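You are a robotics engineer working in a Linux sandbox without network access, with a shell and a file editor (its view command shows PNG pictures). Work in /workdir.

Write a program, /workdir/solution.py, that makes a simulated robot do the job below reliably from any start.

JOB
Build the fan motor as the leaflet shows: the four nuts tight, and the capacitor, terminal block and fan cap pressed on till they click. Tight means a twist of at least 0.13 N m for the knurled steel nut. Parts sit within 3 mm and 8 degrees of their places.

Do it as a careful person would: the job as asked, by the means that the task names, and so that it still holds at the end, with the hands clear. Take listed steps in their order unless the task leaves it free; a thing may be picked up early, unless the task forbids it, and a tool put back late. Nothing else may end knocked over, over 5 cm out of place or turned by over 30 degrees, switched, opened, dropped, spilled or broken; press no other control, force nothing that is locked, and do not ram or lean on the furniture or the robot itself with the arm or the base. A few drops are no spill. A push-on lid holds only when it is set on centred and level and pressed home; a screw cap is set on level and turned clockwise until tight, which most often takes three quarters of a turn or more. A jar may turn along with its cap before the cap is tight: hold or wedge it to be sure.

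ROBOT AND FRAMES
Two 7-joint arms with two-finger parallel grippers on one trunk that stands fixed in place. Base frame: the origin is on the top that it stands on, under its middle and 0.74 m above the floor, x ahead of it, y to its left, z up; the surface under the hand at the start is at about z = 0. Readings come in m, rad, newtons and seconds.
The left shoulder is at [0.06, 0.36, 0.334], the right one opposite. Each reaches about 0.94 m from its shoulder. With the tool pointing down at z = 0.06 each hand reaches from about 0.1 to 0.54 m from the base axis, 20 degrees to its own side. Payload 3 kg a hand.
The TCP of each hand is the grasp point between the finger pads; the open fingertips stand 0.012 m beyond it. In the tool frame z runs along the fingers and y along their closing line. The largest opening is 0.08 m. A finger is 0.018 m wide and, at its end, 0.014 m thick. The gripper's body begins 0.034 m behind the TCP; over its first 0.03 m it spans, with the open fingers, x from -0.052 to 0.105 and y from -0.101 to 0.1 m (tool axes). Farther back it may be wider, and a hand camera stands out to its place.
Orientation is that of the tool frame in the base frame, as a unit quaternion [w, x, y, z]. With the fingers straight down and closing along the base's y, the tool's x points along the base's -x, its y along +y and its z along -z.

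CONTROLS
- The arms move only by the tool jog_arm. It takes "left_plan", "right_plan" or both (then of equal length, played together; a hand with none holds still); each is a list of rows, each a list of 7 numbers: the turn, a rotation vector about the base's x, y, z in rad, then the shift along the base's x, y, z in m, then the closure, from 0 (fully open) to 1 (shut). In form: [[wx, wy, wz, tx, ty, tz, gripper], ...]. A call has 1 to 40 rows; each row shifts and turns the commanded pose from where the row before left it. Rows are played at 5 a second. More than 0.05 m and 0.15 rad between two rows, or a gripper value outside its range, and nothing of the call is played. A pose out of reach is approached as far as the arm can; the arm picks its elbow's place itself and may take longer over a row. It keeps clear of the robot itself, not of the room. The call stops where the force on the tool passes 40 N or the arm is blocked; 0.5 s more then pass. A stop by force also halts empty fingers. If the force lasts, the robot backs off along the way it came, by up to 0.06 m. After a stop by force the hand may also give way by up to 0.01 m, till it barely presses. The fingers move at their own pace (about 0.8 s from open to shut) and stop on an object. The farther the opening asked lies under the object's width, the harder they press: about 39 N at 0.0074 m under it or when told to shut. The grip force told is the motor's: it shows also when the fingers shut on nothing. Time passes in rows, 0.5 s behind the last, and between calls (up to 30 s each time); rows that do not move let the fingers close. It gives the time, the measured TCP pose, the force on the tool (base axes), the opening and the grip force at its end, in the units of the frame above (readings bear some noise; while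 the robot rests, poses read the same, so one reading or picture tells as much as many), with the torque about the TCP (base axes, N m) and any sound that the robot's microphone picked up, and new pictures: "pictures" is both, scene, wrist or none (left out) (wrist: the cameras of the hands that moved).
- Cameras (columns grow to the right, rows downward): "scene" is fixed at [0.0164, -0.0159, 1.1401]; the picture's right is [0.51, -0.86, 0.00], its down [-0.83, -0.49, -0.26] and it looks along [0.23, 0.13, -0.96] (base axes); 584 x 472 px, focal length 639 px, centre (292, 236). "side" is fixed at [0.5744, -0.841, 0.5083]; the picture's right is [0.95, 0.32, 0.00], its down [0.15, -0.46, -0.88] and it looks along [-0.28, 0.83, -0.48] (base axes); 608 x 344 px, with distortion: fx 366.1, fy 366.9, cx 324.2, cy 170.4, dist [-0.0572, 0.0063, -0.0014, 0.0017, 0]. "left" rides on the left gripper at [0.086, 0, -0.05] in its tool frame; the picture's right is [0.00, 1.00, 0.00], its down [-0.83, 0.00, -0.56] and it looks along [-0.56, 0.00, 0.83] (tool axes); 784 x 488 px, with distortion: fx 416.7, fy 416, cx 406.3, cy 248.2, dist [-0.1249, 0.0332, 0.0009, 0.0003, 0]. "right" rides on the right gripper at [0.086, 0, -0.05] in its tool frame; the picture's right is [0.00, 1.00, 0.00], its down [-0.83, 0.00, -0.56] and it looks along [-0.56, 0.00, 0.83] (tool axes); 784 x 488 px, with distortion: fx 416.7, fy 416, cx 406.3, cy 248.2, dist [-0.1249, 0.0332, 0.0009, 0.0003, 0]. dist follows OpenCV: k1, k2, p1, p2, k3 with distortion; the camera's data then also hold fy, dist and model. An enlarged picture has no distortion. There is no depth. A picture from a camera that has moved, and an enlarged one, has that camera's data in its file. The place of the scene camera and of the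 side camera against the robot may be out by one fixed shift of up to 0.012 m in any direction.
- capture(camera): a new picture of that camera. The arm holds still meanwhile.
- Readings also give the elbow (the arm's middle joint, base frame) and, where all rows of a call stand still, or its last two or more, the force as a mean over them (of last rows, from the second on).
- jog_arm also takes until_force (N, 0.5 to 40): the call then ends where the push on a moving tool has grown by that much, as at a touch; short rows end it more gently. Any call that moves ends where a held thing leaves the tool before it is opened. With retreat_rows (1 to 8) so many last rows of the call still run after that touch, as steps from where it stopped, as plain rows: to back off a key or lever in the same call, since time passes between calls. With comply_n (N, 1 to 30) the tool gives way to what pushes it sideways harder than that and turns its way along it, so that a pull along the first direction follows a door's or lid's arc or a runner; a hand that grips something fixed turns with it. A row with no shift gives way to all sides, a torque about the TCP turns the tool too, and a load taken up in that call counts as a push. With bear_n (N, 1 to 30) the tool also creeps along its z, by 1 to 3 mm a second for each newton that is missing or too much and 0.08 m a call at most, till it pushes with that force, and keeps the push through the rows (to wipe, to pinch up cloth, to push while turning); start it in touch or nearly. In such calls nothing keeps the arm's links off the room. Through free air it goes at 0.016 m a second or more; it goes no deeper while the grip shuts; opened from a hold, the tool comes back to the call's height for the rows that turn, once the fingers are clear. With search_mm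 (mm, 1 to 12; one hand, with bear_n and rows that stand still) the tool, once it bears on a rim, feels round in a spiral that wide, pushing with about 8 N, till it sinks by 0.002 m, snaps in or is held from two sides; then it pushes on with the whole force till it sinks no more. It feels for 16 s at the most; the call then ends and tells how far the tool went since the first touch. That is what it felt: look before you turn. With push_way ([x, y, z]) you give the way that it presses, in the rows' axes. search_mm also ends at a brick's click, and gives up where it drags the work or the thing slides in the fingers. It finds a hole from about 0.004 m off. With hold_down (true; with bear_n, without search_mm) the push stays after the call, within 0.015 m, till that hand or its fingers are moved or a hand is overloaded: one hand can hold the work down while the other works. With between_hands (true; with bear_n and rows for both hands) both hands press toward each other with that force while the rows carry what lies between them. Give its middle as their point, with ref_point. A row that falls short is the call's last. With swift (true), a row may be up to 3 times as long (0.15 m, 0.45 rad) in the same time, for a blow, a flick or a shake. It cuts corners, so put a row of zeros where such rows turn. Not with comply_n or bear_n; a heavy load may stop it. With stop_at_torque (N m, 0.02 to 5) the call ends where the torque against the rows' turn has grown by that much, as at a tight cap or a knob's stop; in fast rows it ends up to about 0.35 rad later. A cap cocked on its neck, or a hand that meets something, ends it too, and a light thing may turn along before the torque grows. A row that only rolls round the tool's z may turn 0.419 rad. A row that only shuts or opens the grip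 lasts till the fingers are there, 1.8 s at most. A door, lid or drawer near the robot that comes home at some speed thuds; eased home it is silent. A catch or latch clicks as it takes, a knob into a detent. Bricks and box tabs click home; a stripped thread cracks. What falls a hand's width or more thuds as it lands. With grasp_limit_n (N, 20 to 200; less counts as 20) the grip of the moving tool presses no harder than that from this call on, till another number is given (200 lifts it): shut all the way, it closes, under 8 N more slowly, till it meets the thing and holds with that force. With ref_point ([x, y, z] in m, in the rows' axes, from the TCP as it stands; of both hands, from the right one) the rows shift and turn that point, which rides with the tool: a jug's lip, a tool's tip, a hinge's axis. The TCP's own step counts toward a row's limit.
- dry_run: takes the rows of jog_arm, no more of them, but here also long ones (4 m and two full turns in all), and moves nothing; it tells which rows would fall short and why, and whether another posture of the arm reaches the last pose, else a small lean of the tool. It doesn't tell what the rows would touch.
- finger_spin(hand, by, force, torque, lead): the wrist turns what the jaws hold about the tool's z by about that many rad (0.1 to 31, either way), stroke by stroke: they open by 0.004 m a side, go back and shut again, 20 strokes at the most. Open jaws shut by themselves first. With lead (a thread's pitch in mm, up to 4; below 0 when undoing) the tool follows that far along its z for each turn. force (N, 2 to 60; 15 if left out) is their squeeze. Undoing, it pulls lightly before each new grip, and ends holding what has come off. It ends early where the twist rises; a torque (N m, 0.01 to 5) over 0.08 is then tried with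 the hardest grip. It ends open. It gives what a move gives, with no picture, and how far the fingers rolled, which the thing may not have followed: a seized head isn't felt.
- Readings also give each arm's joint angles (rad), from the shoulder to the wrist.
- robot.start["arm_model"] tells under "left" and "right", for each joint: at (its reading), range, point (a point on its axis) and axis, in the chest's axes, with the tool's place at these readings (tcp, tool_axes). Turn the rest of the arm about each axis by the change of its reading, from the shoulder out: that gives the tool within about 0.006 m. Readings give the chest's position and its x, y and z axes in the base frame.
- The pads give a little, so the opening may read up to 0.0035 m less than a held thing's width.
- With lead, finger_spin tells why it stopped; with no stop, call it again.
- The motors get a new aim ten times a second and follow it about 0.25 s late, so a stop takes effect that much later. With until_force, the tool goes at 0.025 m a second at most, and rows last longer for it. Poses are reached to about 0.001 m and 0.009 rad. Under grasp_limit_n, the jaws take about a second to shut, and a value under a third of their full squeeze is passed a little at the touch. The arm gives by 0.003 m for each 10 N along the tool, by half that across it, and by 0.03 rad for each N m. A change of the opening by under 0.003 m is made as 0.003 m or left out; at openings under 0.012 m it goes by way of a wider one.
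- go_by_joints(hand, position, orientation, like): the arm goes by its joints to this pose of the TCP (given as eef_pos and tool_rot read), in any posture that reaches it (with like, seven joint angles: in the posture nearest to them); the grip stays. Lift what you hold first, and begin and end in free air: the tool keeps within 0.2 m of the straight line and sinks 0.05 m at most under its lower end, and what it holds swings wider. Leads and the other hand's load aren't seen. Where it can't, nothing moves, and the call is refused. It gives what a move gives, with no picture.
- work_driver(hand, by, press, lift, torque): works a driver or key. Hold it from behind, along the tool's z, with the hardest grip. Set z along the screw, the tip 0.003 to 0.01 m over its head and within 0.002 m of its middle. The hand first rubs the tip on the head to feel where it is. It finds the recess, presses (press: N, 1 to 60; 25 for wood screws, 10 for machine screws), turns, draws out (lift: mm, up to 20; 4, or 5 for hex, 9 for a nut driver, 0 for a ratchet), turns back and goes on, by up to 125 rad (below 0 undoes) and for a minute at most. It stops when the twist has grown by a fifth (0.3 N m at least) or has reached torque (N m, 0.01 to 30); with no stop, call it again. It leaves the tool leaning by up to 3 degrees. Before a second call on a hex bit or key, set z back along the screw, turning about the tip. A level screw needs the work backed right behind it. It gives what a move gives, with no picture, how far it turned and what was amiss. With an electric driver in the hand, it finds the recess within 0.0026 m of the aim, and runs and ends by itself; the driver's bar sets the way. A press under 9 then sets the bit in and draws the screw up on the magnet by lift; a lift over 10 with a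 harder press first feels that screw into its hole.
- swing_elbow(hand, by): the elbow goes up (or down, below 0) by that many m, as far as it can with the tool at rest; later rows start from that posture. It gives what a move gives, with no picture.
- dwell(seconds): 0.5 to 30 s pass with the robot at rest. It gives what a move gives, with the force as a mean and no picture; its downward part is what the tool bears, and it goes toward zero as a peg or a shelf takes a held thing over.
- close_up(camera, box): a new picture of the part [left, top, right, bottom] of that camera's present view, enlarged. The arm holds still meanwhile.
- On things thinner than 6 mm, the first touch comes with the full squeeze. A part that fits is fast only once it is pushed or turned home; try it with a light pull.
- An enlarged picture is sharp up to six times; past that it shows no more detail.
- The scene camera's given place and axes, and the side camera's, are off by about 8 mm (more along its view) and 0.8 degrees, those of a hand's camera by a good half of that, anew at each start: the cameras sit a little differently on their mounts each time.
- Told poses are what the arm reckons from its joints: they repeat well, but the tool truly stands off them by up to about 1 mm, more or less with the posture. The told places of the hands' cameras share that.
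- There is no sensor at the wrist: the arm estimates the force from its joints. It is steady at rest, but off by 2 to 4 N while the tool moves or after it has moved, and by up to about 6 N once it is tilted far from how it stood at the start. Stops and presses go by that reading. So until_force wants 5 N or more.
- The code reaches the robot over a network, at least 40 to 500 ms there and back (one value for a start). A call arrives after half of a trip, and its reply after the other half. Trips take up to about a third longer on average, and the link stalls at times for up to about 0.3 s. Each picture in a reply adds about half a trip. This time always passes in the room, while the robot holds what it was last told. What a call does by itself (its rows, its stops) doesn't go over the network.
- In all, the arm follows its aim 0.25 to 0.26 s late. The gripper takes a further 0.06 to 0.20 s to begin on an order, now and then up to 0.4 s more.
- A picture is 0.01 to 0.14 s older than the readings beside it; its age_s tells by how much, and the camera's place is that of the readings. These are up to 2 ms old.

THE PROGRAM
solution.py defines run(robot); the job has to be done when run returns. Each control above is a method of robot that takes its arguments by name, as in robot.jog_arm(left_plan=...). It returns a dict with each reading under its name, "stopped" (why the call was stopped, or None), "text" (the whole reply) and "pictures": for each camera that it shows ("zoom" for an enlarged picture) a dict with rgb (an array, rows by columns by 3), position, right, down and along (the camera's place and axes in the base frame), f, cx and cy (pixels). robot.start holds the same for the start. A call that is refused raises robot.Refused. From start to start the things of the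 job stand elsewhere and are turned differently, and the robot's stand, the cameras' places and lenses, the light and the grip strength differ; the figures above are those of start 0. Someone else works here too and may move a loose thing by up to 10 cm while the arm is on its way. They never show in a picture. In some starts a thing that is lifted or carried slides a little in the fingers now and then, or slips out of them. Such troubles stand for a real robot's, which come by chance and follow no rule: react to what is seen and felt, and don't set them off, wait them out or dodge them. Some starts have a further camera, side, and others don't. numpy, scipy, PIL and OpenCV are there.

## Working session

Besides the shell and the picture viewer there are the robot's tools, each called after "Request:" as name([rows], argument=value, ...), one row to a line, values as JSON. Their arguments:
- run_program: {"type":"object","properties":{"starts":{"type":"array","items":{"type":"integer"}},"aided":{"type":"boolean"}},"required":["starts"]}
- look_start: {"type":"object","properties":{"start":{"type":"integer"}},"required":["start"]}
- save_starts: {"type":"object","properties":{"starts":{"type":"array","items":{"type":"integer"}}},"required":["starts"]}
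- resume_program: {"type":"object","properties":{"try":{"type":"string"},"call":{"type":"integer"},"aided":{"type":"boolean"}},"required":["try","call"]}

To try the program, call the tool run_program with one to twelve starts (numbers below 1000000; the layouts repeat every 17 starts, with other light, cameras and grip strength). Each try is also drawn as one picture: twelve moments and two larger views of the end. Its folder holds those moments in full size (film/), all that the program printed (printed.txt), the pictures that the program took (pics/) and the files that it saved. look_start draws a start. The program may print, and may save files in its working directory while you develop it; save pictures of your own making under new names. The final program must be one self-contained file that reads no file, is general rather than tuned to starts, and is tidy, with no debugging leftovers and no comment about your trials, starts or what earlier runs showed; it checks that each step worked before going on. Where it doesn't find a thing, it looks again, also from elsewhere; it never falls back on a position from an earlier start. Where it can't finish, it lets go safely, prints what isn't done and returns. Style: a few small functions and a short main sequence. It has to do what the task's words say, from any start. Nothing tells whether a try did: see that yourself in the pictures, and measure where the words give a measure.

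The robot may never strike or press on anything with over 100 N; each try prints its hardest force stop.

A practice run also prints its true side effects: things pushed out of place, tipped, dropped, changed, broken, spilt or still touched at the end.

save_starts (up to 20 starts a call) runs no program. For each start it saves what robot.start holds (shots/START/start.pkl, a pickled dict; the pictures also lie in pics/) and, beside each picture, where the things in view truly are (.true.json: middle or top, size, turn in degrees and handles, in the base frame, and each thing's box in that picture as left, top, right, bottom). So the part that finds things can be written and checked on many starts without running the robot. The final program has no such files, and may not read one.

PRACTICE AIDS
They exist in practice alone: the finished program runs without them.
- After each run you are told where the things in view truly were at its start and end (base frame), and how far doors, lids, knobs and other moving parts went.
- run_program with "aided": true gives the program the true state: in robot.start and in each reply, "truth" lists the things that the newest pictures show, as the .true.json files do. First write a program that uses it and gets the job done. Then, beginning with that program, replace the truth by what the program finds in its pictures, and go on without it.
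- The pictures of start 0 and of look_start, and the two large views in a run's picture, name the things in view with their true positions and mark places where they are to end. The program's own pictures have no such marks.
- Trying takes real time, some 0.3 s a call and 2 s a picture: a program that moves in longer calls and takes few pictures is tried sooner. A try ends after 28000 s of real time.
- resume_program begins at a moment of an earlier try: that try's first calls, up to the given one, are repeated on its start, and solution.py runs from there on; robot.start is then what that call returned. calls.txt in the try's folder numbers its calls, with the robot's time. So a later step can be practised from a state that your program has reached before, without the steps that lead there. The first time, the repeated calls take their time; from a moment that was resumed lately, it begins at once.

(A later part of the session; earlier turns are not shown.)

```bash
cd /workdir && wc -l src/*.py && cat src/a_geo.py src/b_solid.py
```

```text
  144 src/a_geo.py
  105 src/b_solid.py
  204 src/c_arm.py
  200 src/d_see.py
  105 src/e_parts.py
  149 src/f_cell.py
  224 src/g_find.py
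  463 src/h_work.py
 1594 total
"""Builds the fan motor with two arms and their hand cameras. Lengths are in mm, poses are 4 x 4 matrices."""
import itertools
from dataclasses import dataclass

import cv2
import numpy as np
from scipy.spatial import cKDTree
from scipy.spatial.transform import Rotation

inv = np.linalg.inv
norm = np.linalg.norm
UP = np.array([0.0, 0.0, 1.0])


class Trouble(Exception):
    """A step did not go as planned."""


class OutOfReach(Trouble):
    """An arm has no free way to a pose."""


# ---------------------------------------------------------------- poses

def pose(place=(0, 0, 0), turn=(0, 0, 0)):
    matrix = np.eye(4)
    matrix[:3, :3] = Rotation.from_rotvec(turn).as_matrix()
    matrix[:3, 3] = place
    return matrix


def shift(x=0.0, y=0.0, z=0.0):
    return pose((x, y, z))


def spin(x=0.0, y=0.0, z=0.0):
    return pose(turn=(x, y, z))


def apply(matrix, points):
    return np.asarray(points) @ matrix[:3, :3].T + matrix[:3, 3]


def turn_of(matrix):
    return Rotation.from_matrix(matrix[:3, :3]).as_rotvec()


def wrap(angle):
    return (angle + np.pi) % (2 * np.pi) - np.pi


def yaws(count, first=0.0):
    return [spin(z=first + 2 * np.pi * k / count) for k in range(count)]


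def about(point, turn):
    return shift(*point) @ turn @ shift(*-point)


def swing(way, goal):
    """The shortest turn that takes one direction to another."""
    axis = np.cross(way, goal)
    return pose(turn=axis * np.arctan2(norm(axis), np.dot(way, goal)) / (norm(axis) + 1e-12))


def level(frame, z):
    return shift(*frame[:2, 3], z) @ spin(z=np.arctan2(frame[1, 0], frame[0, 0]))


DOWN = spin(y=np.pi)

# ---------------------------------------------------------------- arm kinematics

SHOULDER = {"left": np.array([60, 360, 334.0]), "right": np.array([60, -360, 334.0])}
SENSE = {"left": np.array([-1, 1, -1, 1, -1, 1, -1]), "right": np.ones(7)}
LIMITS = np.array([[-2.86, -1.72, -2.86, 0.11, -2.86, -0.57, -3.64], [2.86, 1.72, 2.86, 3.03, 2.86, 3.12, 2.07]])
LINKS = np.array([[0, 0, 0], [0, 0, 0], [0, 0, 316], [82.5, 0, 0], [-82.5, 0, 384], [0, 0, 0], [-88, 0, 207]])


def turns(axis, angles):
    return Rotation.from_rotvec(np.outer(angles, np.eye(3)[axis])).as_matrix()


def link_frames(side, joints):
    """Origin and axes of each link for many postures; the last link is the tool."""
    angles = np.atleast_2d(joints) * SENSE[side]
    place, axes, frames = SHOULDER[side], np.eye(3), []
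    for i, link in enumerate(LINKS):
        place = place + axes @ link + np.zeros((len(angles), 3))
        axes = axes @ turns(1 if i % 2 else 2, angles[:, i])
        frames.append((place, axes))
    return frames


def limit_margin(joints):
    return np.minimum(joints - LIMITS[0], LIMITS[1] - joints).min(axis=-1)


def postures(side, tool, step=0.04):
    """All postures that reach a tool pose, sampled along the last joint."""
    q7 = np.tile(np.arange(*LIMITS[:, 6], step), 2) * SENSE[side][6]
    branch = np.repeat([1, -1], len(q7) // 2)
    wrist_axes = tool[:3, :3] @ turns(2, -q7)
    back = np.einsum("nji,nj->ni", wrist_axes, SHOULDER[side] - tool[:3, 3] + wrist_axes @ LINKS[6])
    upper, lower = np.hypot(82.5, 316), np.hypot(82.5, 384)
    with np.errstate(invalid="ignore"):
        q4 = np.arccos(((back ** 2).sum(1) - upper ** 2 - lower ** 2) / (2 * upper * lower))
        q4 += np.arctan2(82.5, 316) + np.arctan2(82.5, 384)
        across = 82.5 - 82.5 * np.cos(q4) + 316 * np.sin(q4)
        along = -384 - 82.5 * np.sin(q4) - 316 * np.cos(q4)
        q6 = np.arctan2(-back[:, 0], back[:, 2]) + branch * np.arccos(along / np.hypot(back[:, 0], back[:, 2]))
    q6 = wrap(q6 - 1.3) + 1.3
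    q5 = np.arctan2(-back[:, 1] / across, (np.cos(q6) * back[:, 0] + np.sin(q6) * back[:, 2]) / across)
    tail, wrist_axes = np.c_[q4, q5, q6, q7][np.isfinite(q5)], wrist_axes[np.isfinite(q5)]
    if not len(tail):
        return np.zeros((0, 7))
    r = wrist_axes @ turns(1, -tail[:, 2]) @ turns(2, -tail[:, 1]) @ turns(1, -tail[:, 0])
    found = [np.c_[np.arctan2(s * r[:, 1, 2], s * r[:, 0, 2]), s * np.arccos(r[:, 2, 2].clip(-1, 1)),
                   np.arctan2(s * r[:, 2, 1], -s * r[:, 2, 0]), tail] for s in (1, -1)]
    joints = np.vstack(found) * SENSE[side]
    return joints[limit_margin(joints) > 0]


def follow(side, joints, tool):
    """The postures that many postures turn into when the tool is jogged to a nearby pose."""
    for _ in range(4):
        frames = link_frames(side, joints)
        tip, axes = frames[-1]
        hinges = [turned[:, :, 1 if i % 2 else 2] * SENSE[side][i] for i, (_, turned) in enumerate(frames)]
        rates = np.stack([np.c_[np.cross(hinge, tip - place) / 300, hinge]
                          for hinge, (place, _) in zip(hinges, frames)], axis=-1)
        twist = Rotation.from_matrix(tool[:3, :3] @ axes.transpose(0, 2, 1)).as_rotvec()
        error = np.c_[(tool[:3, 3] - tip) / 300, twist]
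        joints = joints + (np.linalg.pinv(rates, 1e-3) @ error[..., None])[..., 0]
    return joints, norm(error, axis=1) < 0.003


def between(start, goal, pace, turn_pace=0.12):
    """Evenly spaced poses after start up to goal."""
    step, turn = goal[:3, 3] - start[:3, 3], turn_of(goal @ inv(start))
    count = int(max(1, np.ceil(norm(step) / pace), np.ceil(norm(turn) / turn_pace)))
    origin = shift(*-start[:3, 3]) @ start
    return [pose(start[:3, 3] + step * k / count, turn * k / count) @ origin for k in range(1, count + 1)]


# ---------------------------------------------------------------- solids

def spaced(low, high, step):
    return np.linspace(low, high, int(np.ceil((high - low) / step)) + 1)


def slab(start, way, low, high):
    """The stretch of start + t * way that lies between low and high."""
    with np.errstate(divide="ignore", invalid="ignore"):
        first, second = (low - start) / way, (high - start) / way
    return np.fmin(first, second), np.fmax(first, second)


class Box:
    def __init__(self, x, y, z):
        self.low, self.high = np.array([x, y, z], float).T
        self.corners = np.array(list(itertools.product(x, y, z)), float)

    def cloud(self, step):
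        grid = np.stack(np.meshgrid(*[spaced(*ends, step) for ends in zip(self.low, self.high)]), -1).reshape(-1, 3)
        return grid[((grid == self.low) | (grid == self.high)).any(axis=1)]

    def gap(self, points):
        beyond = np.maximum(self.low - points, points - self.high)
        return norm(np.maximum(beyond, 0), axis=-1) + np.minimum(beyond.max(axis=-1), 0)

    def hides(self, points, eye):
        enter, leave = slab(points, eye - points, self.low + 0.3, self.high - 0.3)
        return np.maximum(enter.max(axis=1), 0) < np.minimum(leave.min(axis=1), 1)


class Tube:
    def __init__(self, z, outer, inner=0.0, at=(0, 0)):
        self.z, self.outer, self.inner, self.at = z, outer, inner, np.array(at, float)

    def cloud(self, step):
        rims = [(self.outer, z) for z in spaced(*self.z, step)]
        rims += [(r, z) for r in spaced(self.inner, self.outer, step)[:-1] for z in self.z]
        return np.array([(*self.at + r * np.array([np.cos(a), np.sin(a)]), z) for r, z in rims
                         for a in spaced(0, 2 * np.pi, min(1.0, step / max(r, 1)))[1:]])

    def hides(self, points, eye):
        start, way = points[:, :2] - self.at, (eye - points)[:, :2]
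        enter, leave = slab(points[:, 2], eye[2] - points[:, 2], self.z[0] + 0.3, self.z[1] - 0.3)
        square = (way ** 2).sum(axis=1) + 1e-9
        nearest = -(start * way).sum(axis=1) / square
        half = np.sqrt(np.maximum(nearest ** 2 - ((start ** 2).sum(axis=1) - (self.outer - 0.3) ** 2) / square, 0))
        enter, leave = np.maximum(enter, nearest - half).clip(0, 1), np.minimum(leave, nearest + half).clip(0, 1)
        widest = np.maximum(*[norm(start + t[:, None] * way, axis=1) for t in (enter, leave)])
        return (enter < leave) & (widest > (self.inner + 0.3 if self.inner else -1))


def cloud_of(solids, step):
    return np.vstack([solid.cloud(step) for solid in solids])


def fingers(opening):
    """The fingers in the tool frame."""
    spans = [((-9, 9), 14.2, (-3, 12)), ((-10, 10), 20, (-11, -3)), ((-10.5, 10.5), 26, (-34, -11))]
    return [Box(x, sorted([s * opening / 2, s * (opening / 2 + thick)]), z) for x, thick, z in spans for s in (1, -1)]


HAND = [Box((-22, 22), (-102, 102), (-50, -34)), Box((-26, 26), (-104, 104), (-72, -50)),
        Box((-32, 32), (-104, 104), (-127, -72)), Box((-52, -20), (-17, 17), (-82, -44)),
        Box((67, 92), (-13, 13), (-84, -47)), Box((92, 106), (-13, 13), (-84, -53)), Box((20, 70), (-6, 6), (-100, -65))]

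# Balls that cover the arm: link, place in that link (of the right arm; the left one is its mirror image), radius.
BALLS = np.array(
    [(0, 0, 0, z, 62) for z in (-170, -110)] + [(0, 0, y, 0, 60) for y in (-75, 0, 75)]
    + [(1, 0, 0, z, 62) for z in (110, 180, 250)] + [(3, 0, y, 0, 58) for y in (-58, 0, 58)]
    + [(3, -82, 0, z, 58) for z in (70, 160)]
    + [(4, 0, 50, -180, 44), (4, 0, 85, -120, 34), (4, 0, 92, -65, 36), (4, 0, 80, 0, 52), (4, 0, 5, 0, 54)]
    + [(5, -88, 0, z, 50) for z in (-32, 15, 65)]
    + [(6, 0, y, -66, 40) for y in (-72, -36, 0, 36, 72)] + [(6, 80, 0, -56, 32)]
    + [(6, 0, y, -8, 22) for y in (-42, 0, 42)], float)
TRUNK_BALLS, WRIST_BALLS, HAND_BALLS = slice(0, 5), slice(14, None), slice(21, None)


def ball_places(side, joints):
    frames = link_frames(side, joints)
    mirror = [1, SENSE[side][0], 1]
    return np.stack([frames[int(link)][0] + frames[int(link)][1] @ np.multiply(place, mirror)
                     for link, *place, _ in BALLS], axis=1)


def ball_gaps(places, radii, other_places, other_radii):
    return (norm(places[:, :, None] - other_places[:, None], axis=-1) - radii[:, None] - other_radii).min(axis=(1, 2))


def room_cloud(leaflet=None):
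    """The robot's stand and the room, which is laid out round the leaflet; the tightest case while that is unknown."""
    frames = [shift(470, y) for y in (-120, 0, 120)] if leaflet is None else [level(leaflet, 0)]
    x, left, right = frames[0][0, 3], frames[0][1, 3] + 610, frames[-1][1, 3] - 660
    stand = [Tube((0, 60), 58), Box((-82, 85), (-32, 32), (88, 117))]
    stand += [Tube((z, z + 100), 28, at=(-0.16 * (z - 60), 0)) for z in range(60, 800, 100)]
    stand += [Tube((0, 140), 92, at=(x0, y0)) for x0 in (52, -5) for y0 in (360, -360)]
    walls = [Box((x + 180, x + 180), (right - 300, left), (0, 800)), Box((-400, x + 180), (left, left), (0, 800)),
             Box((-400, x - 200), (right, right), (0, 800)), Box((x - 60, x + 180), (right, left), (585, 620)),
             Box((x + 10, x + 180), (right, left), (555, 555)),
             Box((-400, x - 90), (max(left - 90, 445), left), (435, 480))]
    board = np.array([(0.58 * z - 8, y, z) for z in spaced(0, 280, 7) for y in spaced(-218, 218, 7)])
    cloth = Box((0, 180), (-520, -240), (0, 140)).cloud(8)
    return np.vstack([cloud_of(stand, 8), cloud_of(walls, 25)] + [apply(f, np.vstack([board, cloth])) for f in frames])
```

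```bash
cd /workdir && cat src/c_arm.py
```

```text
# ---------------------------------------------------------------- moving the arms

FULL_OPENING = 80
MOUNT = shift(86, 0, -50) @ spin(y=np.radians(-34)) @ spin(z=np.pi / 2)


class Arm:
    """One arm with its gripper and its camera."""

    def __init__(self, cell, side, reply):
        self.cell, self.side = cell, side
        self.opening, self.load, self.heard = FULL_OPENING, None, ""
        self.take_readings(reply)
        self.lens, self.parked = reply["pictures"][side], self.joints
        mount = inv(self.tool) @ camera_pose(self.lens)
        self.told_mount = MOUNT if abs(mount - MOUNT).max() < 2 else mount
        self.mount_error, self.calibrated = np.eye(4), False

    def take_readings(self, reply):
        place, turn, self.joints, gap = (np.array(reply[f"{self.side}_{name}"], float)
                                         for name in ("eef_pos", "tool_rot", "joint angles", "finger_gap"))
        self.tool, self.gap = pose(1000 * place, Rotation.from_quat(np.roll(turn, -1)).as_rotvec()), 1000 * gap

    def command(self, control, **arguments):
        reply = getattr(self.cell.robot, control)(**arguments)
        self.take_readings(reply)
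        self.heard += str(reply.get("heard", ""))
        if self.load and self.gap < 3:
            self.cell.lose(self.unload())
            raise Trouble("a part slipped out of the fingers")
        return reply

    def unload(self):
        part, self.load = self.load, None
        part.frame, part.in_hand = self.tool @ part.in_hand, None
        return part

    @property
    def other(self):
        return next(arm for arm in self.cell.arms if arm is not self)

    def jog(self, steps, **options):
        """Plays (turn, shift) steps and tells why the call was stopped, if it was."""
        rows = [[*map(float, turn), *map(float, np.divide(step, 1000)), 1 - self.opening / FULL_OPENING]
                for turn, step in steps]
        return self.command("jog_arm", **{f"{self.side}_plan": rows}, **options)["stopped"]

    def stay(self, rows=1, **options):
        return self.jog([((0, 0, 0), (0, 0, 0))] * rows, **options)

    def slide(self, *goals, pace, **options):
        """Moves straight from pose to pose, pace mm a row."""
        tools = [self.tool]
        for goal in goals:
            tools += between(tools[-1], goal, pace)
        steps = [(turn_of(b @ inv(a)), b[:3, 3] - a[:3, 3]) for a, b in zip(tools, tools[1:])]
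        for first in range(0, len(steps), 40):
            stopped = self.jog(steps[first:first + 40], **options)
            if stopped:
                return stopped
        return None

    def distance(self, goal):
        return norm(self.tool[:3, 3] - goal[:3, 3])

    def move(self, goal, pace=30):
        """Moves straight to a pose through free air."""
        for _ in range(2):
            stopped = self.slide(goal, pace=pace)
            if stopped:
                raise Trouble(stopped)
            if self.distance(goal) < 4:
                return
        raise Trouble(f"the {self.side} hand fell short")

    def grip(self, opening, **options):
        self.opening = float(np.clip(opening, 0, FULL_OPENING))
        self.stay(**options)

    def clearance(self, joints, obstacles, whole_hand):
        """How far postures keep from the obstacles, from the other arm and from the arm's own trunk."""
        places, radii = ball_places(self.side, joints), BALLS[:, 4]
        moving = slice(TRUNK_BALLS.stop, None if whole_hand else HAND_BALLS.start)
        gaps = [(obstacles.query(places[:, moving], distance_upper_bound=120)[0] - radii[moving]).min(axis=1),
                (places[:, moving, 2] - radii[moving]).min(axis=1) - 6,
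                ball_gaps(places, radii, ball_places(self.other.side, self.other.parked), radii) - 10,
                ball_gaps(places[:, WRIST_BALLS], radii[WRIST_BALLS], places[:, TRUNK_BALLS], radii[TRUNK_BALLS])]
        if whole_hand and self.load:
            tip, axes = link_frames(self.side, joints)[-1]
            load = tip[:, None] + apply(self.load.in_hand, self.load.shape.hull) @ axes.transpose(0, 2, 1)
            gaps += [obstacles.query(load, distance_upper_bound=60)[0].min(axis=1), load[..., 2].min(axis=1)]
        return np.min(gaps, axis=0)

    def way_is_free(self, start, goal, obstacles):
        joints = np.linspace(start, goal, int(abs(goal - start).max() / 0.06) + 3)
        heights = link_frames(self.side, joints)[-1][0][:, 2]
        if heights.min() < min(heights[0], heights[-1], 180) - 20:
            return False
        gaps = self.clearance(joints, obstacles, True)
        return bool(gaps.min() >= min(25, gaps[0] - 2, gaps[-1] - 2))

    def vias(self, goal, obstacles):
        """Free postures scattered round the way to the goal, half of them drawn towards an upright one."""
        random, upright = np.random.default_rng(0), np.array([-0.2, 0, 2.55, 0, 0.8])
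        vias = self.joints + random.uniform(-0.1, 1.1, (1600, 1)) * (goal - self.joints)
        vias[::2, 1:6] += random.uniform(0.4, 1, (800, 1)) * (upright - vias[::2, 1:6])
        vias += random.normal(size=(1600, 7)) * random.uniform(0.05, 0.6, (1600, 1))
        vias = vias[(limit_margin(vias) > 0.1) & (link_frames(self.side, vias)[-1][0][:, 2] > 150)]
        gaps = self.clearance(vias, obstacles, True)
        costs = norm(vias - self.joints, axis=1) + norm(vias - goal, axis=1) + np.maximum(30 - gaps, 0) / 8
        return vias[gaps > 14][costs[gaps > 14][:300].argsort()]

    def route(self, goal, obstacles):
        """Postures that lead to the goal by straight lines of the joints; trees of ways grow from both ends."""
        if self.way_is_free(self.joints, goal, obstacles):
            return [goal]
        trees = [[self.joints]], [[goal]]
        for via in self.vias(goal, obstacles):
            for tree in trees:
                near = tree[:1] + sorted(tree[1:], key=lambda way: norm(way[-1] - via))[:2]
                tree += itertools.islice((way + [via] for way in near if self.way_is_free(way[-1], via, obstacles)), 1)
            forth, back = trees[0][-1], trees[1][-1]
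            if forth[-1] is back[-1]:
                return forth[1:] + back[-2::-1]
        return None

    def travel(self, start, goal):
        """Goes from posture to posture in hops that are short enough to be taken straight."""
        length = norm((goal - start) * [1, 1, 1, 1, 1.8, 1, 0.4])
        if length < 1.3:
            tip, axes = link_frames(self.side, goal)[-1]
            turn = np.roll(Rotation.from_matrix(axes[0]).as_quat(), 1)
            try:
                stopped = self.command("go_by_joints", hand=self.side, position=(tip[0] / 1000).tolist(),
                                       orientation=turn.tolist(), like=goal.tolist())["stopped"]
            except self.cell.robot.Refused as refusal:
                stopped = length < 0.2 and str(refusal)
            if stopped:
                raise Trouble(stopped)
            if stopped is None:
                return
        self.travel(start, (start + goal) / 2)
        self.travel((start + goal) / 2, goal)

    def strain(self, joints):
        """Low for an upright, relaxed posture."""
        elbow = link_frames(self.side, joints)[3][0]
        return (0.5 * abs(joints[:, 2]) + 0.5 * abs(joints[:, 4]) + (660 - elbow[:, 2]) / 500
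                + 4 * np.maximum(0.3 - limit_margin(joints), 0))

    def postures_for(self, path, obstacles):
        """Postures at a path's first pose from which all of it can be jogged, and their strain."""
        first = postures(self.side, path[0], 0.02)
        first = first[limit_margin(first) > 0.09]
        if len(first):
            first = first[np.argsort(self.strain(first))[:48:2]]
            first = first[self.clearance(first, obstacles, True) > 10]
        joints, worst = first, np.zeros(len(first))
        for tool in [path[0]] + [tool for a, b in zip(path, path[1:]) for tool in between(a, b, 40, 0.3)]:
            if not len(joints):
                break
            joints, reached = follow(self.side, joints, tool)
            good = reached & (limit_margin(joints) > 0.03) & (self.clearance(joints, obstacles, False) > 8)
            first, joints, worst = first[good], joints[good], np.maximum(worst, self.strain(joints))[good]
        return first, worst

    def plans(self, choices, obstacles):
        """From (cost, path) choices, the (cost, path, posture) plans that the arm can carry out, best first."""
        found = []
        for cost, path in sorted(choices, key=lambda choice: choice[0]):
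            if len(found) >= 4 and cost + 0.3 > min(plan[0] for plan in found):
                break
            first, strain = self.postures_for(path, obstacles)
            if len(first):
                costs = cost + strain + 0.1 * norm(first - self.joints, axis=1)
                found.append((costs.min(), path, first[costs.argmin()]))
        return sorted(found, key=lambda plan: plan[0])

    def reach(self, choices):
        """Goes to the first pose of the best path that can be had, and returns that path."""
        obstacles = cKDTree(self.cell.obstacles())
        for _, path, joints in self.plans(choices, obstacles)[:8]:
            route = self.route(joints, obstacles)
            if route:
                for start, goal in zip([self.joints, *route], route):
                    self.travel(start, goal)
                return path
        raise OutOfReach(f"out of the {self.side} arm's reach")

    def rest(self):
        """Makes room for the other arm."""
        outward = -SENSE[self.side][0]
        choices = [(2 * (0.9 - bearing) + out / 200, [shift(*SHOULDER[self.side][:2]) @ spin(z=outward * bearing)
                                                      @ shift(out, 0, 250) @ DOWN])
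                   for bearing in spaced(-0.15, 0.9, 0.15) for out in (310, 390)]
        self.reach(choices)
        self.parked = self.joints


def camera_pose(data):
    axes = np.c_[data["right"], data["down"], data["along"]]
    return pose(np.array(data["position"]) * 1000, Rotation.from_matrix(axes).as_rotvec())
```

```bash
cd /workdir && sed -n 1,420p src/h_work.py
```

```text
# ---------------------------------------------------------------- picking up and setting down

LEANS = (0.35, -0.35, -0.52, 0.6, 0.8)   # of the hand round its closing line; above 0 the camera rises
TIPPING = -0.52                          # the lean with which a lying part is taken to be stood up


def hand_room(tool, opening, cloud):
    """How far the hand keeps from a cloud of points; 0 if it reaches into the table."""
    boxes, points = fingers(opening) + HAND, apply(inv(tool), cloud)
    if min(apply(tool, box.corners)[:, 2].min() for box in boxes) < 0.5:
        return 0
    points = points[(abs(points - [25, 0, -55]) < [110, 135, 100]).all(axis=1)]
    return min(box.gap(points).min(initial=30) for box in boxes)


def approaches(arm, tools, opening, cloud, rise):
    """(cost, [top, above, tool]) paths to (cost, tool pose) choices; the roomier and the higher, the cheaper."""
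    choices, obstacles = [], cKDTree(cloud)
    for cost, tool in tools:
        joints = postures(arm.side, tool, 0.06)
        if not len(joints) or arm.clearance(joints, obstacles, False).max() < 8:
            continue
        near, above = cloud[obstacles.query_ball_point(tool[:3, 3], 230)], shift(z=rise) @ tool
        room = min(hand_room(shift(z=share * rise) @ tool, opening(tool), near) for share in (0, 0.3, 1))
        sight = np.linspace(apply(above, MOUNT[:3, 3]), tool[:3, 3], 15)[:-3]
        cost += 2 * (obstacles.query(sight)[0].min() < 9)
        outward = (tool[:3, 3] - SHOULDER[arm.side]) * [1, 1, 0]
        back = tool[:3, 2] / tool[2, 2] if tool[2, 2] < -0.64 else UP
        for z, out in itertools.product((210, 175, 140, 115), (0, 50)):
            top = shift(*out * outward / norm(outward) + max(z - above[2, 3], 0) * back) @ above
            if room > 0.5 and z > above[2, 3] - 20:
                choices.append((cost + 6 / room + (210 - z) / 70 + out / 80, [top, above, tool]))
    return choices


def nearest(tools, tool):
    return min(tools, key=lambda other: norm(turn_of(other @ inv(tool))) + norm((other - tool)[:3, 3]) / 200)


def straight(tool):
    return about(tool[:3, 3], swing(tool[:3, 2], -UP)) @ tool


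def leaning(tool, lean):
    """A straight grip made to lean, the lower corners of the fingertips taking the place of their middles."""
    return tool @ shift(z=12) @ spin(y=lean) @ shift(9 * np.sign(lean), 0, -12)


def side_grip(part, along, lean):
    """A tool pose on a part that does not stand, the camera being on the side of one of the part's directions."""
    along = part.frame[:3, :3] @ along
    across = np.cross(UP, along) / norm(np.cross(UP, along))
    frame = shift(*part.middle)
    frame[:3, :3] = np.c_[along, across, np.cross(along, across)]
    points = apply(inv(frame), part.cloud)
    low, high = points.min(axis=0), points.max(axis=0)
    place = max(high[0] - 11, low[0] + 17) if lean == TIPPING else -8 * lean
    return frame @ shift(place, 0, max(max(low[2], -frame[2, 3]) + 17, high[2] - 18)) @ spin(y=-lean) @ spin(x=np.pi)


def grips(part):
    """The (cost, tool pose) of the ways to take a part."""
    if part.frame[2, 2] > 0.7:
        tools = [part.frame @ shift(z=part.kind.grip) @ facing @ DOWN for facing in part.kind.facings]
        return [(0, tool) for tool in tools] + [(2.5 + 2 * abs(lean), leaning(tool, lean))
                                                for tool in tools[::1 + len(tools) // 24] for lean in LEANS]
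    upward = part.face(part.frame[2, :3])
    first = UP if not upward[2] else np.array([1.0, 0, 0])
    sides = [first, -first, np.cross(first, upward), np.cross(upward, first)]
    return [(0 if lean == TIPPING and (side is first or upward[2]) else 6 + 2 * abs(lean) + (rank > 1),
             side_grip(part, side, lean)) for rank, side in enumerate(sides) for lean in (0, *LEANS)]


def width_at(part, in_hand):
    points = apply(in_hand, part.shape.cloud)
    return 2 * abs(points[(abs(points[:, 0]) < 10) & (points[:, 2] < 11.5), 1]).max(initial=0)


def opening_for(part, tool):
    return min(width_at(part, inv(tool) @ part.frame) + 16, FULL_OPENING)


def pick_choices(arm, part, plain):
    tools, cloud = [grip for grip in grips(part) if not (plain and grip[0])], arm.cell.obstacles(but=part)
    rise = 60 + max(part.cloud[:, 2].max() - tools[0][1][2, 3], 0)
    return approaches(arm, tools, lambda tool: opening_for(part, tool), cloud, rise)


def refine(arm, part, pictures, reach):
    """Fits a part's pose to the earlier pictures and a new one."""
    pictures.append(look(arm, part.middle, part.shape.radius + reach))
    frame, score = locate(part.shape, [part.frame], pictures, reach, (1.5, 1.5, 1.5, 0.06, 0.06, 0.06))
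    if score > 0.3:
        part.frame = frame
    elif pictures[-1].clear_share(part.shape, part.frame) > 0.5:
        raise Trouble(f"the {part.name} is not where it was")
    if part.frame[2, 2] > np.cos(0.03):
        part.stand(UP)


def aim(arm, tools, planned, opening, part):
    """Of some tool poses the one that was planned for, provided that it is still near that and has room."""
    tool = nearest(tools, planned)
    if norm(turn_of(tool @ inv(planned))) > 0.25 or hand_room(tool, opening, arm.cell.obstacles(part)) <= 0:
        raise Trouble(f"the {part.name} needs another approach")
    return tool


def close_on(arm, part):
    """Grips a part; the fingers centre it and turn it square to their pads."""
    in_hand = inv(arm.tool) @ part.frame
    across, middle = in_hand[:3, :3] @ part.face(in_hand[1, :3]), apply(in_hand, part.shape.middle)
    in_hand = shift(y=-middle[1]) @ about(middle, swing(across, (0, 1, 0))) @ in_hand
    arm.grip(0, grasp_limit_n=40)
    if abs(arm.gap + 1 - width_at(part, in_hand)) > 4:
        raise Trouble(f"the fingers missed the {part.name}")
    part.upward = UP if part.frame[2, 2] > -0.7 else part.face(np.cross(UP, arm.tool[:3, 1]) @ part.frame[:3, :3])
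    part.in_hand, part.attempts, arm.load = in_hand, 0, part


def pick(arm, part, path):
    top, above, planned = path
    rise, pictures = above[2, 3] - planned[2, 3], [look(arm, part.middle, part.shape.radius + 15)]
    if not recognise(part, pictures[0]):
        arm.cell.lose(part)
        raise Trouble(f"the {part.name} is gone from its place")
    arm.opening = opening_for(part, planned)
    arm.move(shift(z=rise) @ aim(arm, [tool for _, tool in grips(part)], planned, arm.opening, part))
    refine(arm, part, pictures, 5)
    tool = aim(arm, [tool for _, tool in grips(part)], planned, arm.opening, part)
    if arm.slide(shift(z=rise - 15) @ tool, tool, pace=5, until_force=8):
        arm.slide(shift(z=1.5) @ arm.tool, pace=2)
    if arm.distance(tool) > 8:
        raise Trouble(f"the fingers met something on the way to the {part.name}")
    refine(arm, part, pictures, 3)
    close_on(arm, part)
    arm.move(shift(z=rise) @ tool, 10)
    arm.move(top)


def check_load(arm):
    """Looks at the part in the hand, and takes note if it has slid."""
    part = arm.load
    picture = look(arm, apply(arm.tool @ part.in_hand, part.shape.middle), part.shape.radius + 8)
    for swings in ([0], spaced(-1.2, 1.2, 0.08)):
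        frames = [arm.tool @ spin(y=swing) @ part.in_hand for swing in swings]
        frame, score = locate(part.shape, frames, [picture], 10, (1.5, 1.5, 1.5, 0.04, 0.04, 0.04))
        if score > 0.5:
            break
    if score < 0.35:
        raise Trouble(f"the {part.name} is not seen in the hand")
    seen = inv(arm.tool) @ frame
    if norm(apply(seen - part.in_hand, [(0, 0, 0), (0, 0, part.shape.height)]), axis=1).max() > 1.5:
        part.in_hand = seen
    part.in_hand[1, 3] = seen[1, 3]


def free_spots(cell):
    """A few flat places with room round them, near the middle of the table."""
    room = cKDTree(cell.obstacles()).query(cell.flat)[0]
    costs = norm(cell.flat - [240, -20, 3], axis=1) / 100 - np.minimum(room, 110) / 40
    spots = []
    for place in cell.flat[np.argsort(costs)]:
        if all(norm(place - other) > 70 for other in spots):
            spots.append(place)
    return spots[:4]


def resting_tools(part, place, upward):
    """The (cost, tool pose) with which a held part rests on a place, one of its directions up or nearly so."""
    up, tools = part.in_hand[:3, :3] @ upward, []
    tilt = np.arctan2(up[0], -up[2])
    slacks = (0, 0.1, 0.2) if part.shape.height < 25 and tilt > 0.6 else (0,)
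    for slack, yaw in itertools.product(slacks if abs(up[1]) < 0.3 else (), yaws(12)):
        tool = shift(*place[:2]) @ yaw @ spin(y=slack - tilt) @ spin(x=np.pi)
        tools.append((2 * slack, shift(z=-apply(tool @ part.in_hand, part.shape.cloud)[:, 2].min()) @ tool))
    return tools


def next_grip_cost(cell, part, tool, cloud):
    """How hard it is to take a part to stand it up, once it has been set down lying from a tool pose."""
    tipping = [(0, side_grip(Part(part.name, shift(z=1) @ tool @ part.in_hand), UP, TIPPING))]
    return min([15] + [plan[0] for arm in cell.arms
                       for plan in arm.plans(approaches(arm, tipping, lambda _: 45, cloud, 60), cKDTree(cloud))])


def set_down(arm):
    """Puts the load on a free spot: stood up if the hand can tilt that far, else the way it was taken."""
    cell, part = arm.cell, arm.load
    cloud, spots = cell.obstacles(), free_spots(cell)
    for upward in (part.upward, part.face(part.frame[2, :3])):
        tools = [(cost + rank / 2 + (0 if upward[2] else next_grip_cost(cell, part, tool, cloud)), tool)
                 for rank, place in enumerate(spots) for cost, tool in resting_tools(part, place, upward)]
        choices = approaches(arm, tools, lambda tool: arm.gap + 16, cloud, 50)
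        if arm.plans(choices, cKDTree(cloud)):
            break
    top, above, planned = arm.reach(choices)
    arm.move(above)
    check_load(arm)
    tool = aim(arm, [tool for _, tool in resting_tools(part, planned[:3, 3], upward)], planned, arm.gap, part)
    arm.move(shift(z=12) @ tool, 15)
    arm.slide(shift(z=-2) @ tool, pace=1, until_force=6)
    arm.unload().stand(upward)
    arm.grip(arm.gap + 16)
    arm.move(above, 10)
    arm.opening = FULL_OPENING
    arm.move(top)


def withdraw(arm):
    """Gets the hand back up into free air, letting go of what is stuck."""
    for attempt in range(4):
        try:
            if attempt == 2 and arm.load and arm.distance(arm.cell.base.frame) < 160:
                arm.unload()
            if not arm.load:
                arm.grip(max(arm.gap + 6, arm.opening))
            if arm.tool[2, 3] > 165 or not arm.slide(shift(z=170 - arm.tool[2, 3]) @ arm.tool, pace=5, until_force=12):
                break
        except Trouble:
            continue
    if not arm.load:
        arm.grip(FULL_OPENING)


# ---------------------------------------------------------------- fitting

def seated(cell, step, in_hand):
    """The tool poses at which the hand stops with a part."""
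    seat = cell.base.frame @ shift(z=step.short) @ step.seat
    return [seat @ turn @ inv(in_hand) for turn in yaws(KINDS[step.name].symmetry or 24)]


def seat_choices(arm, step, part, in_hand):
    tools = [(0, tool) for tool in seated(arm.cell, step, in_hand)]
    opening = width_at(part, in_hand) + 3
    return approaches(arm, tools, lambda tool: opening, arm.cell.obstacles(part), step.entry + 15)


def check_base(arm, pictures):
    """Fits the base's pose to the earlier pictures and a new one."""
    base = arm.cell.base
    pictures.append(look(arm, base.middle - 20 * UP, 85))
    frame, score = locate(base.shape, [level(base.frame, 0)], pictures, 6, (1, 1, 0.4, 0.002, 0.002, 0.01))
    if score < 0.2 and len(pictures) == 1:
        arm.cell.lose(base)
        raise Trouble("the base has been moved")
    arm.cell.move_base(frame)


def lower(arm, step, tool):
    """Lowers the load into its place, feeling for the opening where it catches."""
    def to_go():
        return arm.tool[2, 3] - tool[2, 3]

    arm.slide(shift(z=step.entry + 1) @ tool, shift(z=-1) @ tool, pace=2, until_force=7)
    for _ in range(4):
        stuck_at = max(step.slack, to_go() - 2)
        if to_go() > step.slack:
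            arm.stay(3, bear_n=8, push_way=[0, 0, -1])
        if to_go() > stuck_at:
            arm.stay(2, bear_n=10, search_mm=3, push_way=[0, 0, -1])
        if not step.slack < to_go() <= stuck_at:
            break
        arm.slide(shift(z=-to_go() - 1) @ arm.tool, pace=2, until_force=7)
    if to_go() > step.slack:
        raise Trouble(f"the {step.name} does not go in")


def let_go(arm, step, play=4):
    part, seat = arm.unload(), arm.cell.base.frame @ step.seat
    part.frame, part.built = seat @ spin(z=np.arctan2(*(inv(seat) @ part.frame)[1::-1, 0])), True
    arm.cell.done.append(step)
    arm.grip(arm.gap + play)


def press(arm, step):
    """Presses harder and harder till the part clicks."""
    for force in (12, 17, 22, 27, 30, None):
        if "snap" in arm.heard or "click" in arm.heard:
            return let_go(arm, step)
        if force:
            arm.stay(5, bear_n=force)
    raise Trouble(f"the {step.name} did not click")


def spin_down(arm, least):
    """Spins a nut till it has stopped twice, after a least turn; the hardest grip gives it the last twist."""
    rolled, stops = 0, 0
    while rolled < least + 24 and stops < 2:
        reply = arm.command("finger_spin", hand=arm.side, by=min(16, least + 25 - rolled), force=35, torque=0.17, lead=0.8)
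        rolled += max(abs(reply["fingers rolled"]), 1)
        stops = stops + 1 if reply["stopped"] and rolled > least else 0
    arm.command("finger_spin", hand=arm.side, by=2, force=60, torque=0.3)


def screw(arm, step):
    """Lets go of a nut on its stud, sets the hand straight over it and spins it down."""
    place = apply(arm.tool @ arm.load.in_hand, arm.load.kind.grip * UP)
    tool = shift(*place - arm.tool[:3, 3]) @ straight(arm.tool)
    let_go(arm, step, 8)
    if arm.distance(tool) > 1.2 or arm.tool[2, 2] > -np.cos(0.03):
        arm.slide(shift(z=3) @ tool, tool, pace=2)
    spin_down(arm, 34)


def proud(arm, part):
    """How far a built part is seen to stand over its place, its tilt counted in."""
    picture = look(arm, part.middle + 4 * UP, part.shape.radius + 10)
    doubt = (0.4, 0.4, 3, 0.04, 0.04, 0.04)
    frame, score = max((fit(part.shape, shift(z=z) @ part.frame, [picture], doubt, (12, 8, 5, 3, 2, 2))
                        for z in range(0, 13, 2)), key=lambda trial: trial[1])
    change = inv(part.frame) @ frame
    return (score > 0.5) * (change[2, 3] + 15 * np.hypot(*change[:2, 2]))


def mend(arm, part, height):
    """Spins a nut on, or pushes another part home with the fingertips, if it stands proud by so much."""
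    over = shift(*part.frame[:3, 3] - arm.tool[:3, 3]) @ straight(arm.tool)
    above = shift(z=arm.tool[2, 3] - over[2, 3]) @ over
    arm.move(above)
    if part.name == "nut":
        arm.slide(shift(z=part.kind.grip + height) @ over, pace=5, until_force=8)
        spin_down(arm, 7 * height)
    else:
        arm.grip(9)
        arm.slide(shift(z=part.shape.height + 11) @ over, pace=2, until_force=7)
        arm.stay(2, bear_n=10, search_mm=2)
    arm.move(above, 10)


def install(arm, step):
    cell, part, pictures = arm.cell, arm.load, []
    part.attempts += 1
    top, _, planned = arm.reach(seat_choices(arm, step, part, part.in_hand))
    for last in (False, True):
        check_load(arm)
        check_base(arm, pictures)
        tool = aim(arm, seated(cell, step, part.in_hand), planned, arm.gap, part)
        if not last:
            arm.move(shift(z=step.entry + 8) @ tool)
    arm.heard = ""
    lower(arm, step, tool)
    step.finish(arm, step)
    arm.move(shift(z=max(part.shape.height - part.kind.grip, 0) + 45) @ arm.tool, 10)
    for _ in range(2):
        height = proud(arm, part)
        if height < 2.2:
            break
        mend(arm, part, height)
    arm.opening = FULL_OPENING
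    arm.move(shift(z=max(top[2, 3] - arm.tool[2, 3], 10)) @ arm.tool)


def pick_options(cell, step, plain):
    """(cost, arm, part, paths) of the ways to pick up a part for a step, counting in how well the arm can fit it."""
    options, obstacles = [], cKDTree(cell.obstacles())
    loose = [part for part in cell.named(step.name) if not part.built]
    for arm in cell.arms:
        in_hand = inv(shift(z=loose[0].kind.grip) @ loose[0].kind.facings[0] @ DOWN)
        fitting = [plan[0] for plan in arm.plans(seat_choices(arm, step, loose[0], in_hand), obstacles)] + [8]
        for part in loose:
            choices = pick_choices(arm, part, plain)
            cost = (part.frame[2, 2] > 0.7) * fitting[0] + 0.4 * (arm is not cell.at_work)
            options += [(cost + plan[0], arm, part, choices) for plan in arm.plans(choices, obstacles)[:1]
                        if not plain or plan[0] < 5]
    return sorted(options, key=lambda option: option[0])


def take_part(cell, step):
    """Picks up a part for a step, with a plain grip if that is easy."""
    for plain in (True, False):
        for _, arm, part, choices in pick_options(cell, step, plain):
            try:
                cell.call_on(arm)
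                path = arm.reach(choices)
            except OutOfReach:
                continue
            return pick(arm, part, path)
    raise Trouble(f"the {step.name} is out of reach")


def advance(cell, step):
    """Takes a part, and fits it if it is held well for that; else sets it down to be taken anew."""
    if not cell.at_work.load:
        take_part(cell, step)
    arm, part = cell.at_work, cell.at_work.load
    if (-part.in_hand[2, 2] > np.cos(0.85 if step.finish is let_go else 0.2) and part.attempts < 3
            and arm.plans(seat_choices(arm, step, part, part.in_hand), cKDTree(cell.obstacles()))):
        install(arm, step)
    else:
        set_down(arm)


def build(cell, step):
    """Carries out one step, with new attempts where something goes amiss."""
    reason = f"the {step.name} could not be brought to its place"
    for _ in range(14):
        while cell.lost:
            find_again(cell, cell.lost.pop(0))
        try:
            advance(cell, step)
        except (Trouble, cell.robot.Refused) as trouble:
            reason = str(trouble)
            withdraw(cell.at_work)
        if step in cell.done:
            return
    raise Trouble(reason)


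def stand_clear(cell):
    arm = cell.at_work or cell.arms[0]
    for action in [set_down] * bool(arm.load) + [withdraw, Arm.rest]:
        try:
            action(arm)
        except (Trouble, cell.robot.Refused) as trouble:
            print(f"While standing clear: {trouble}.")
```

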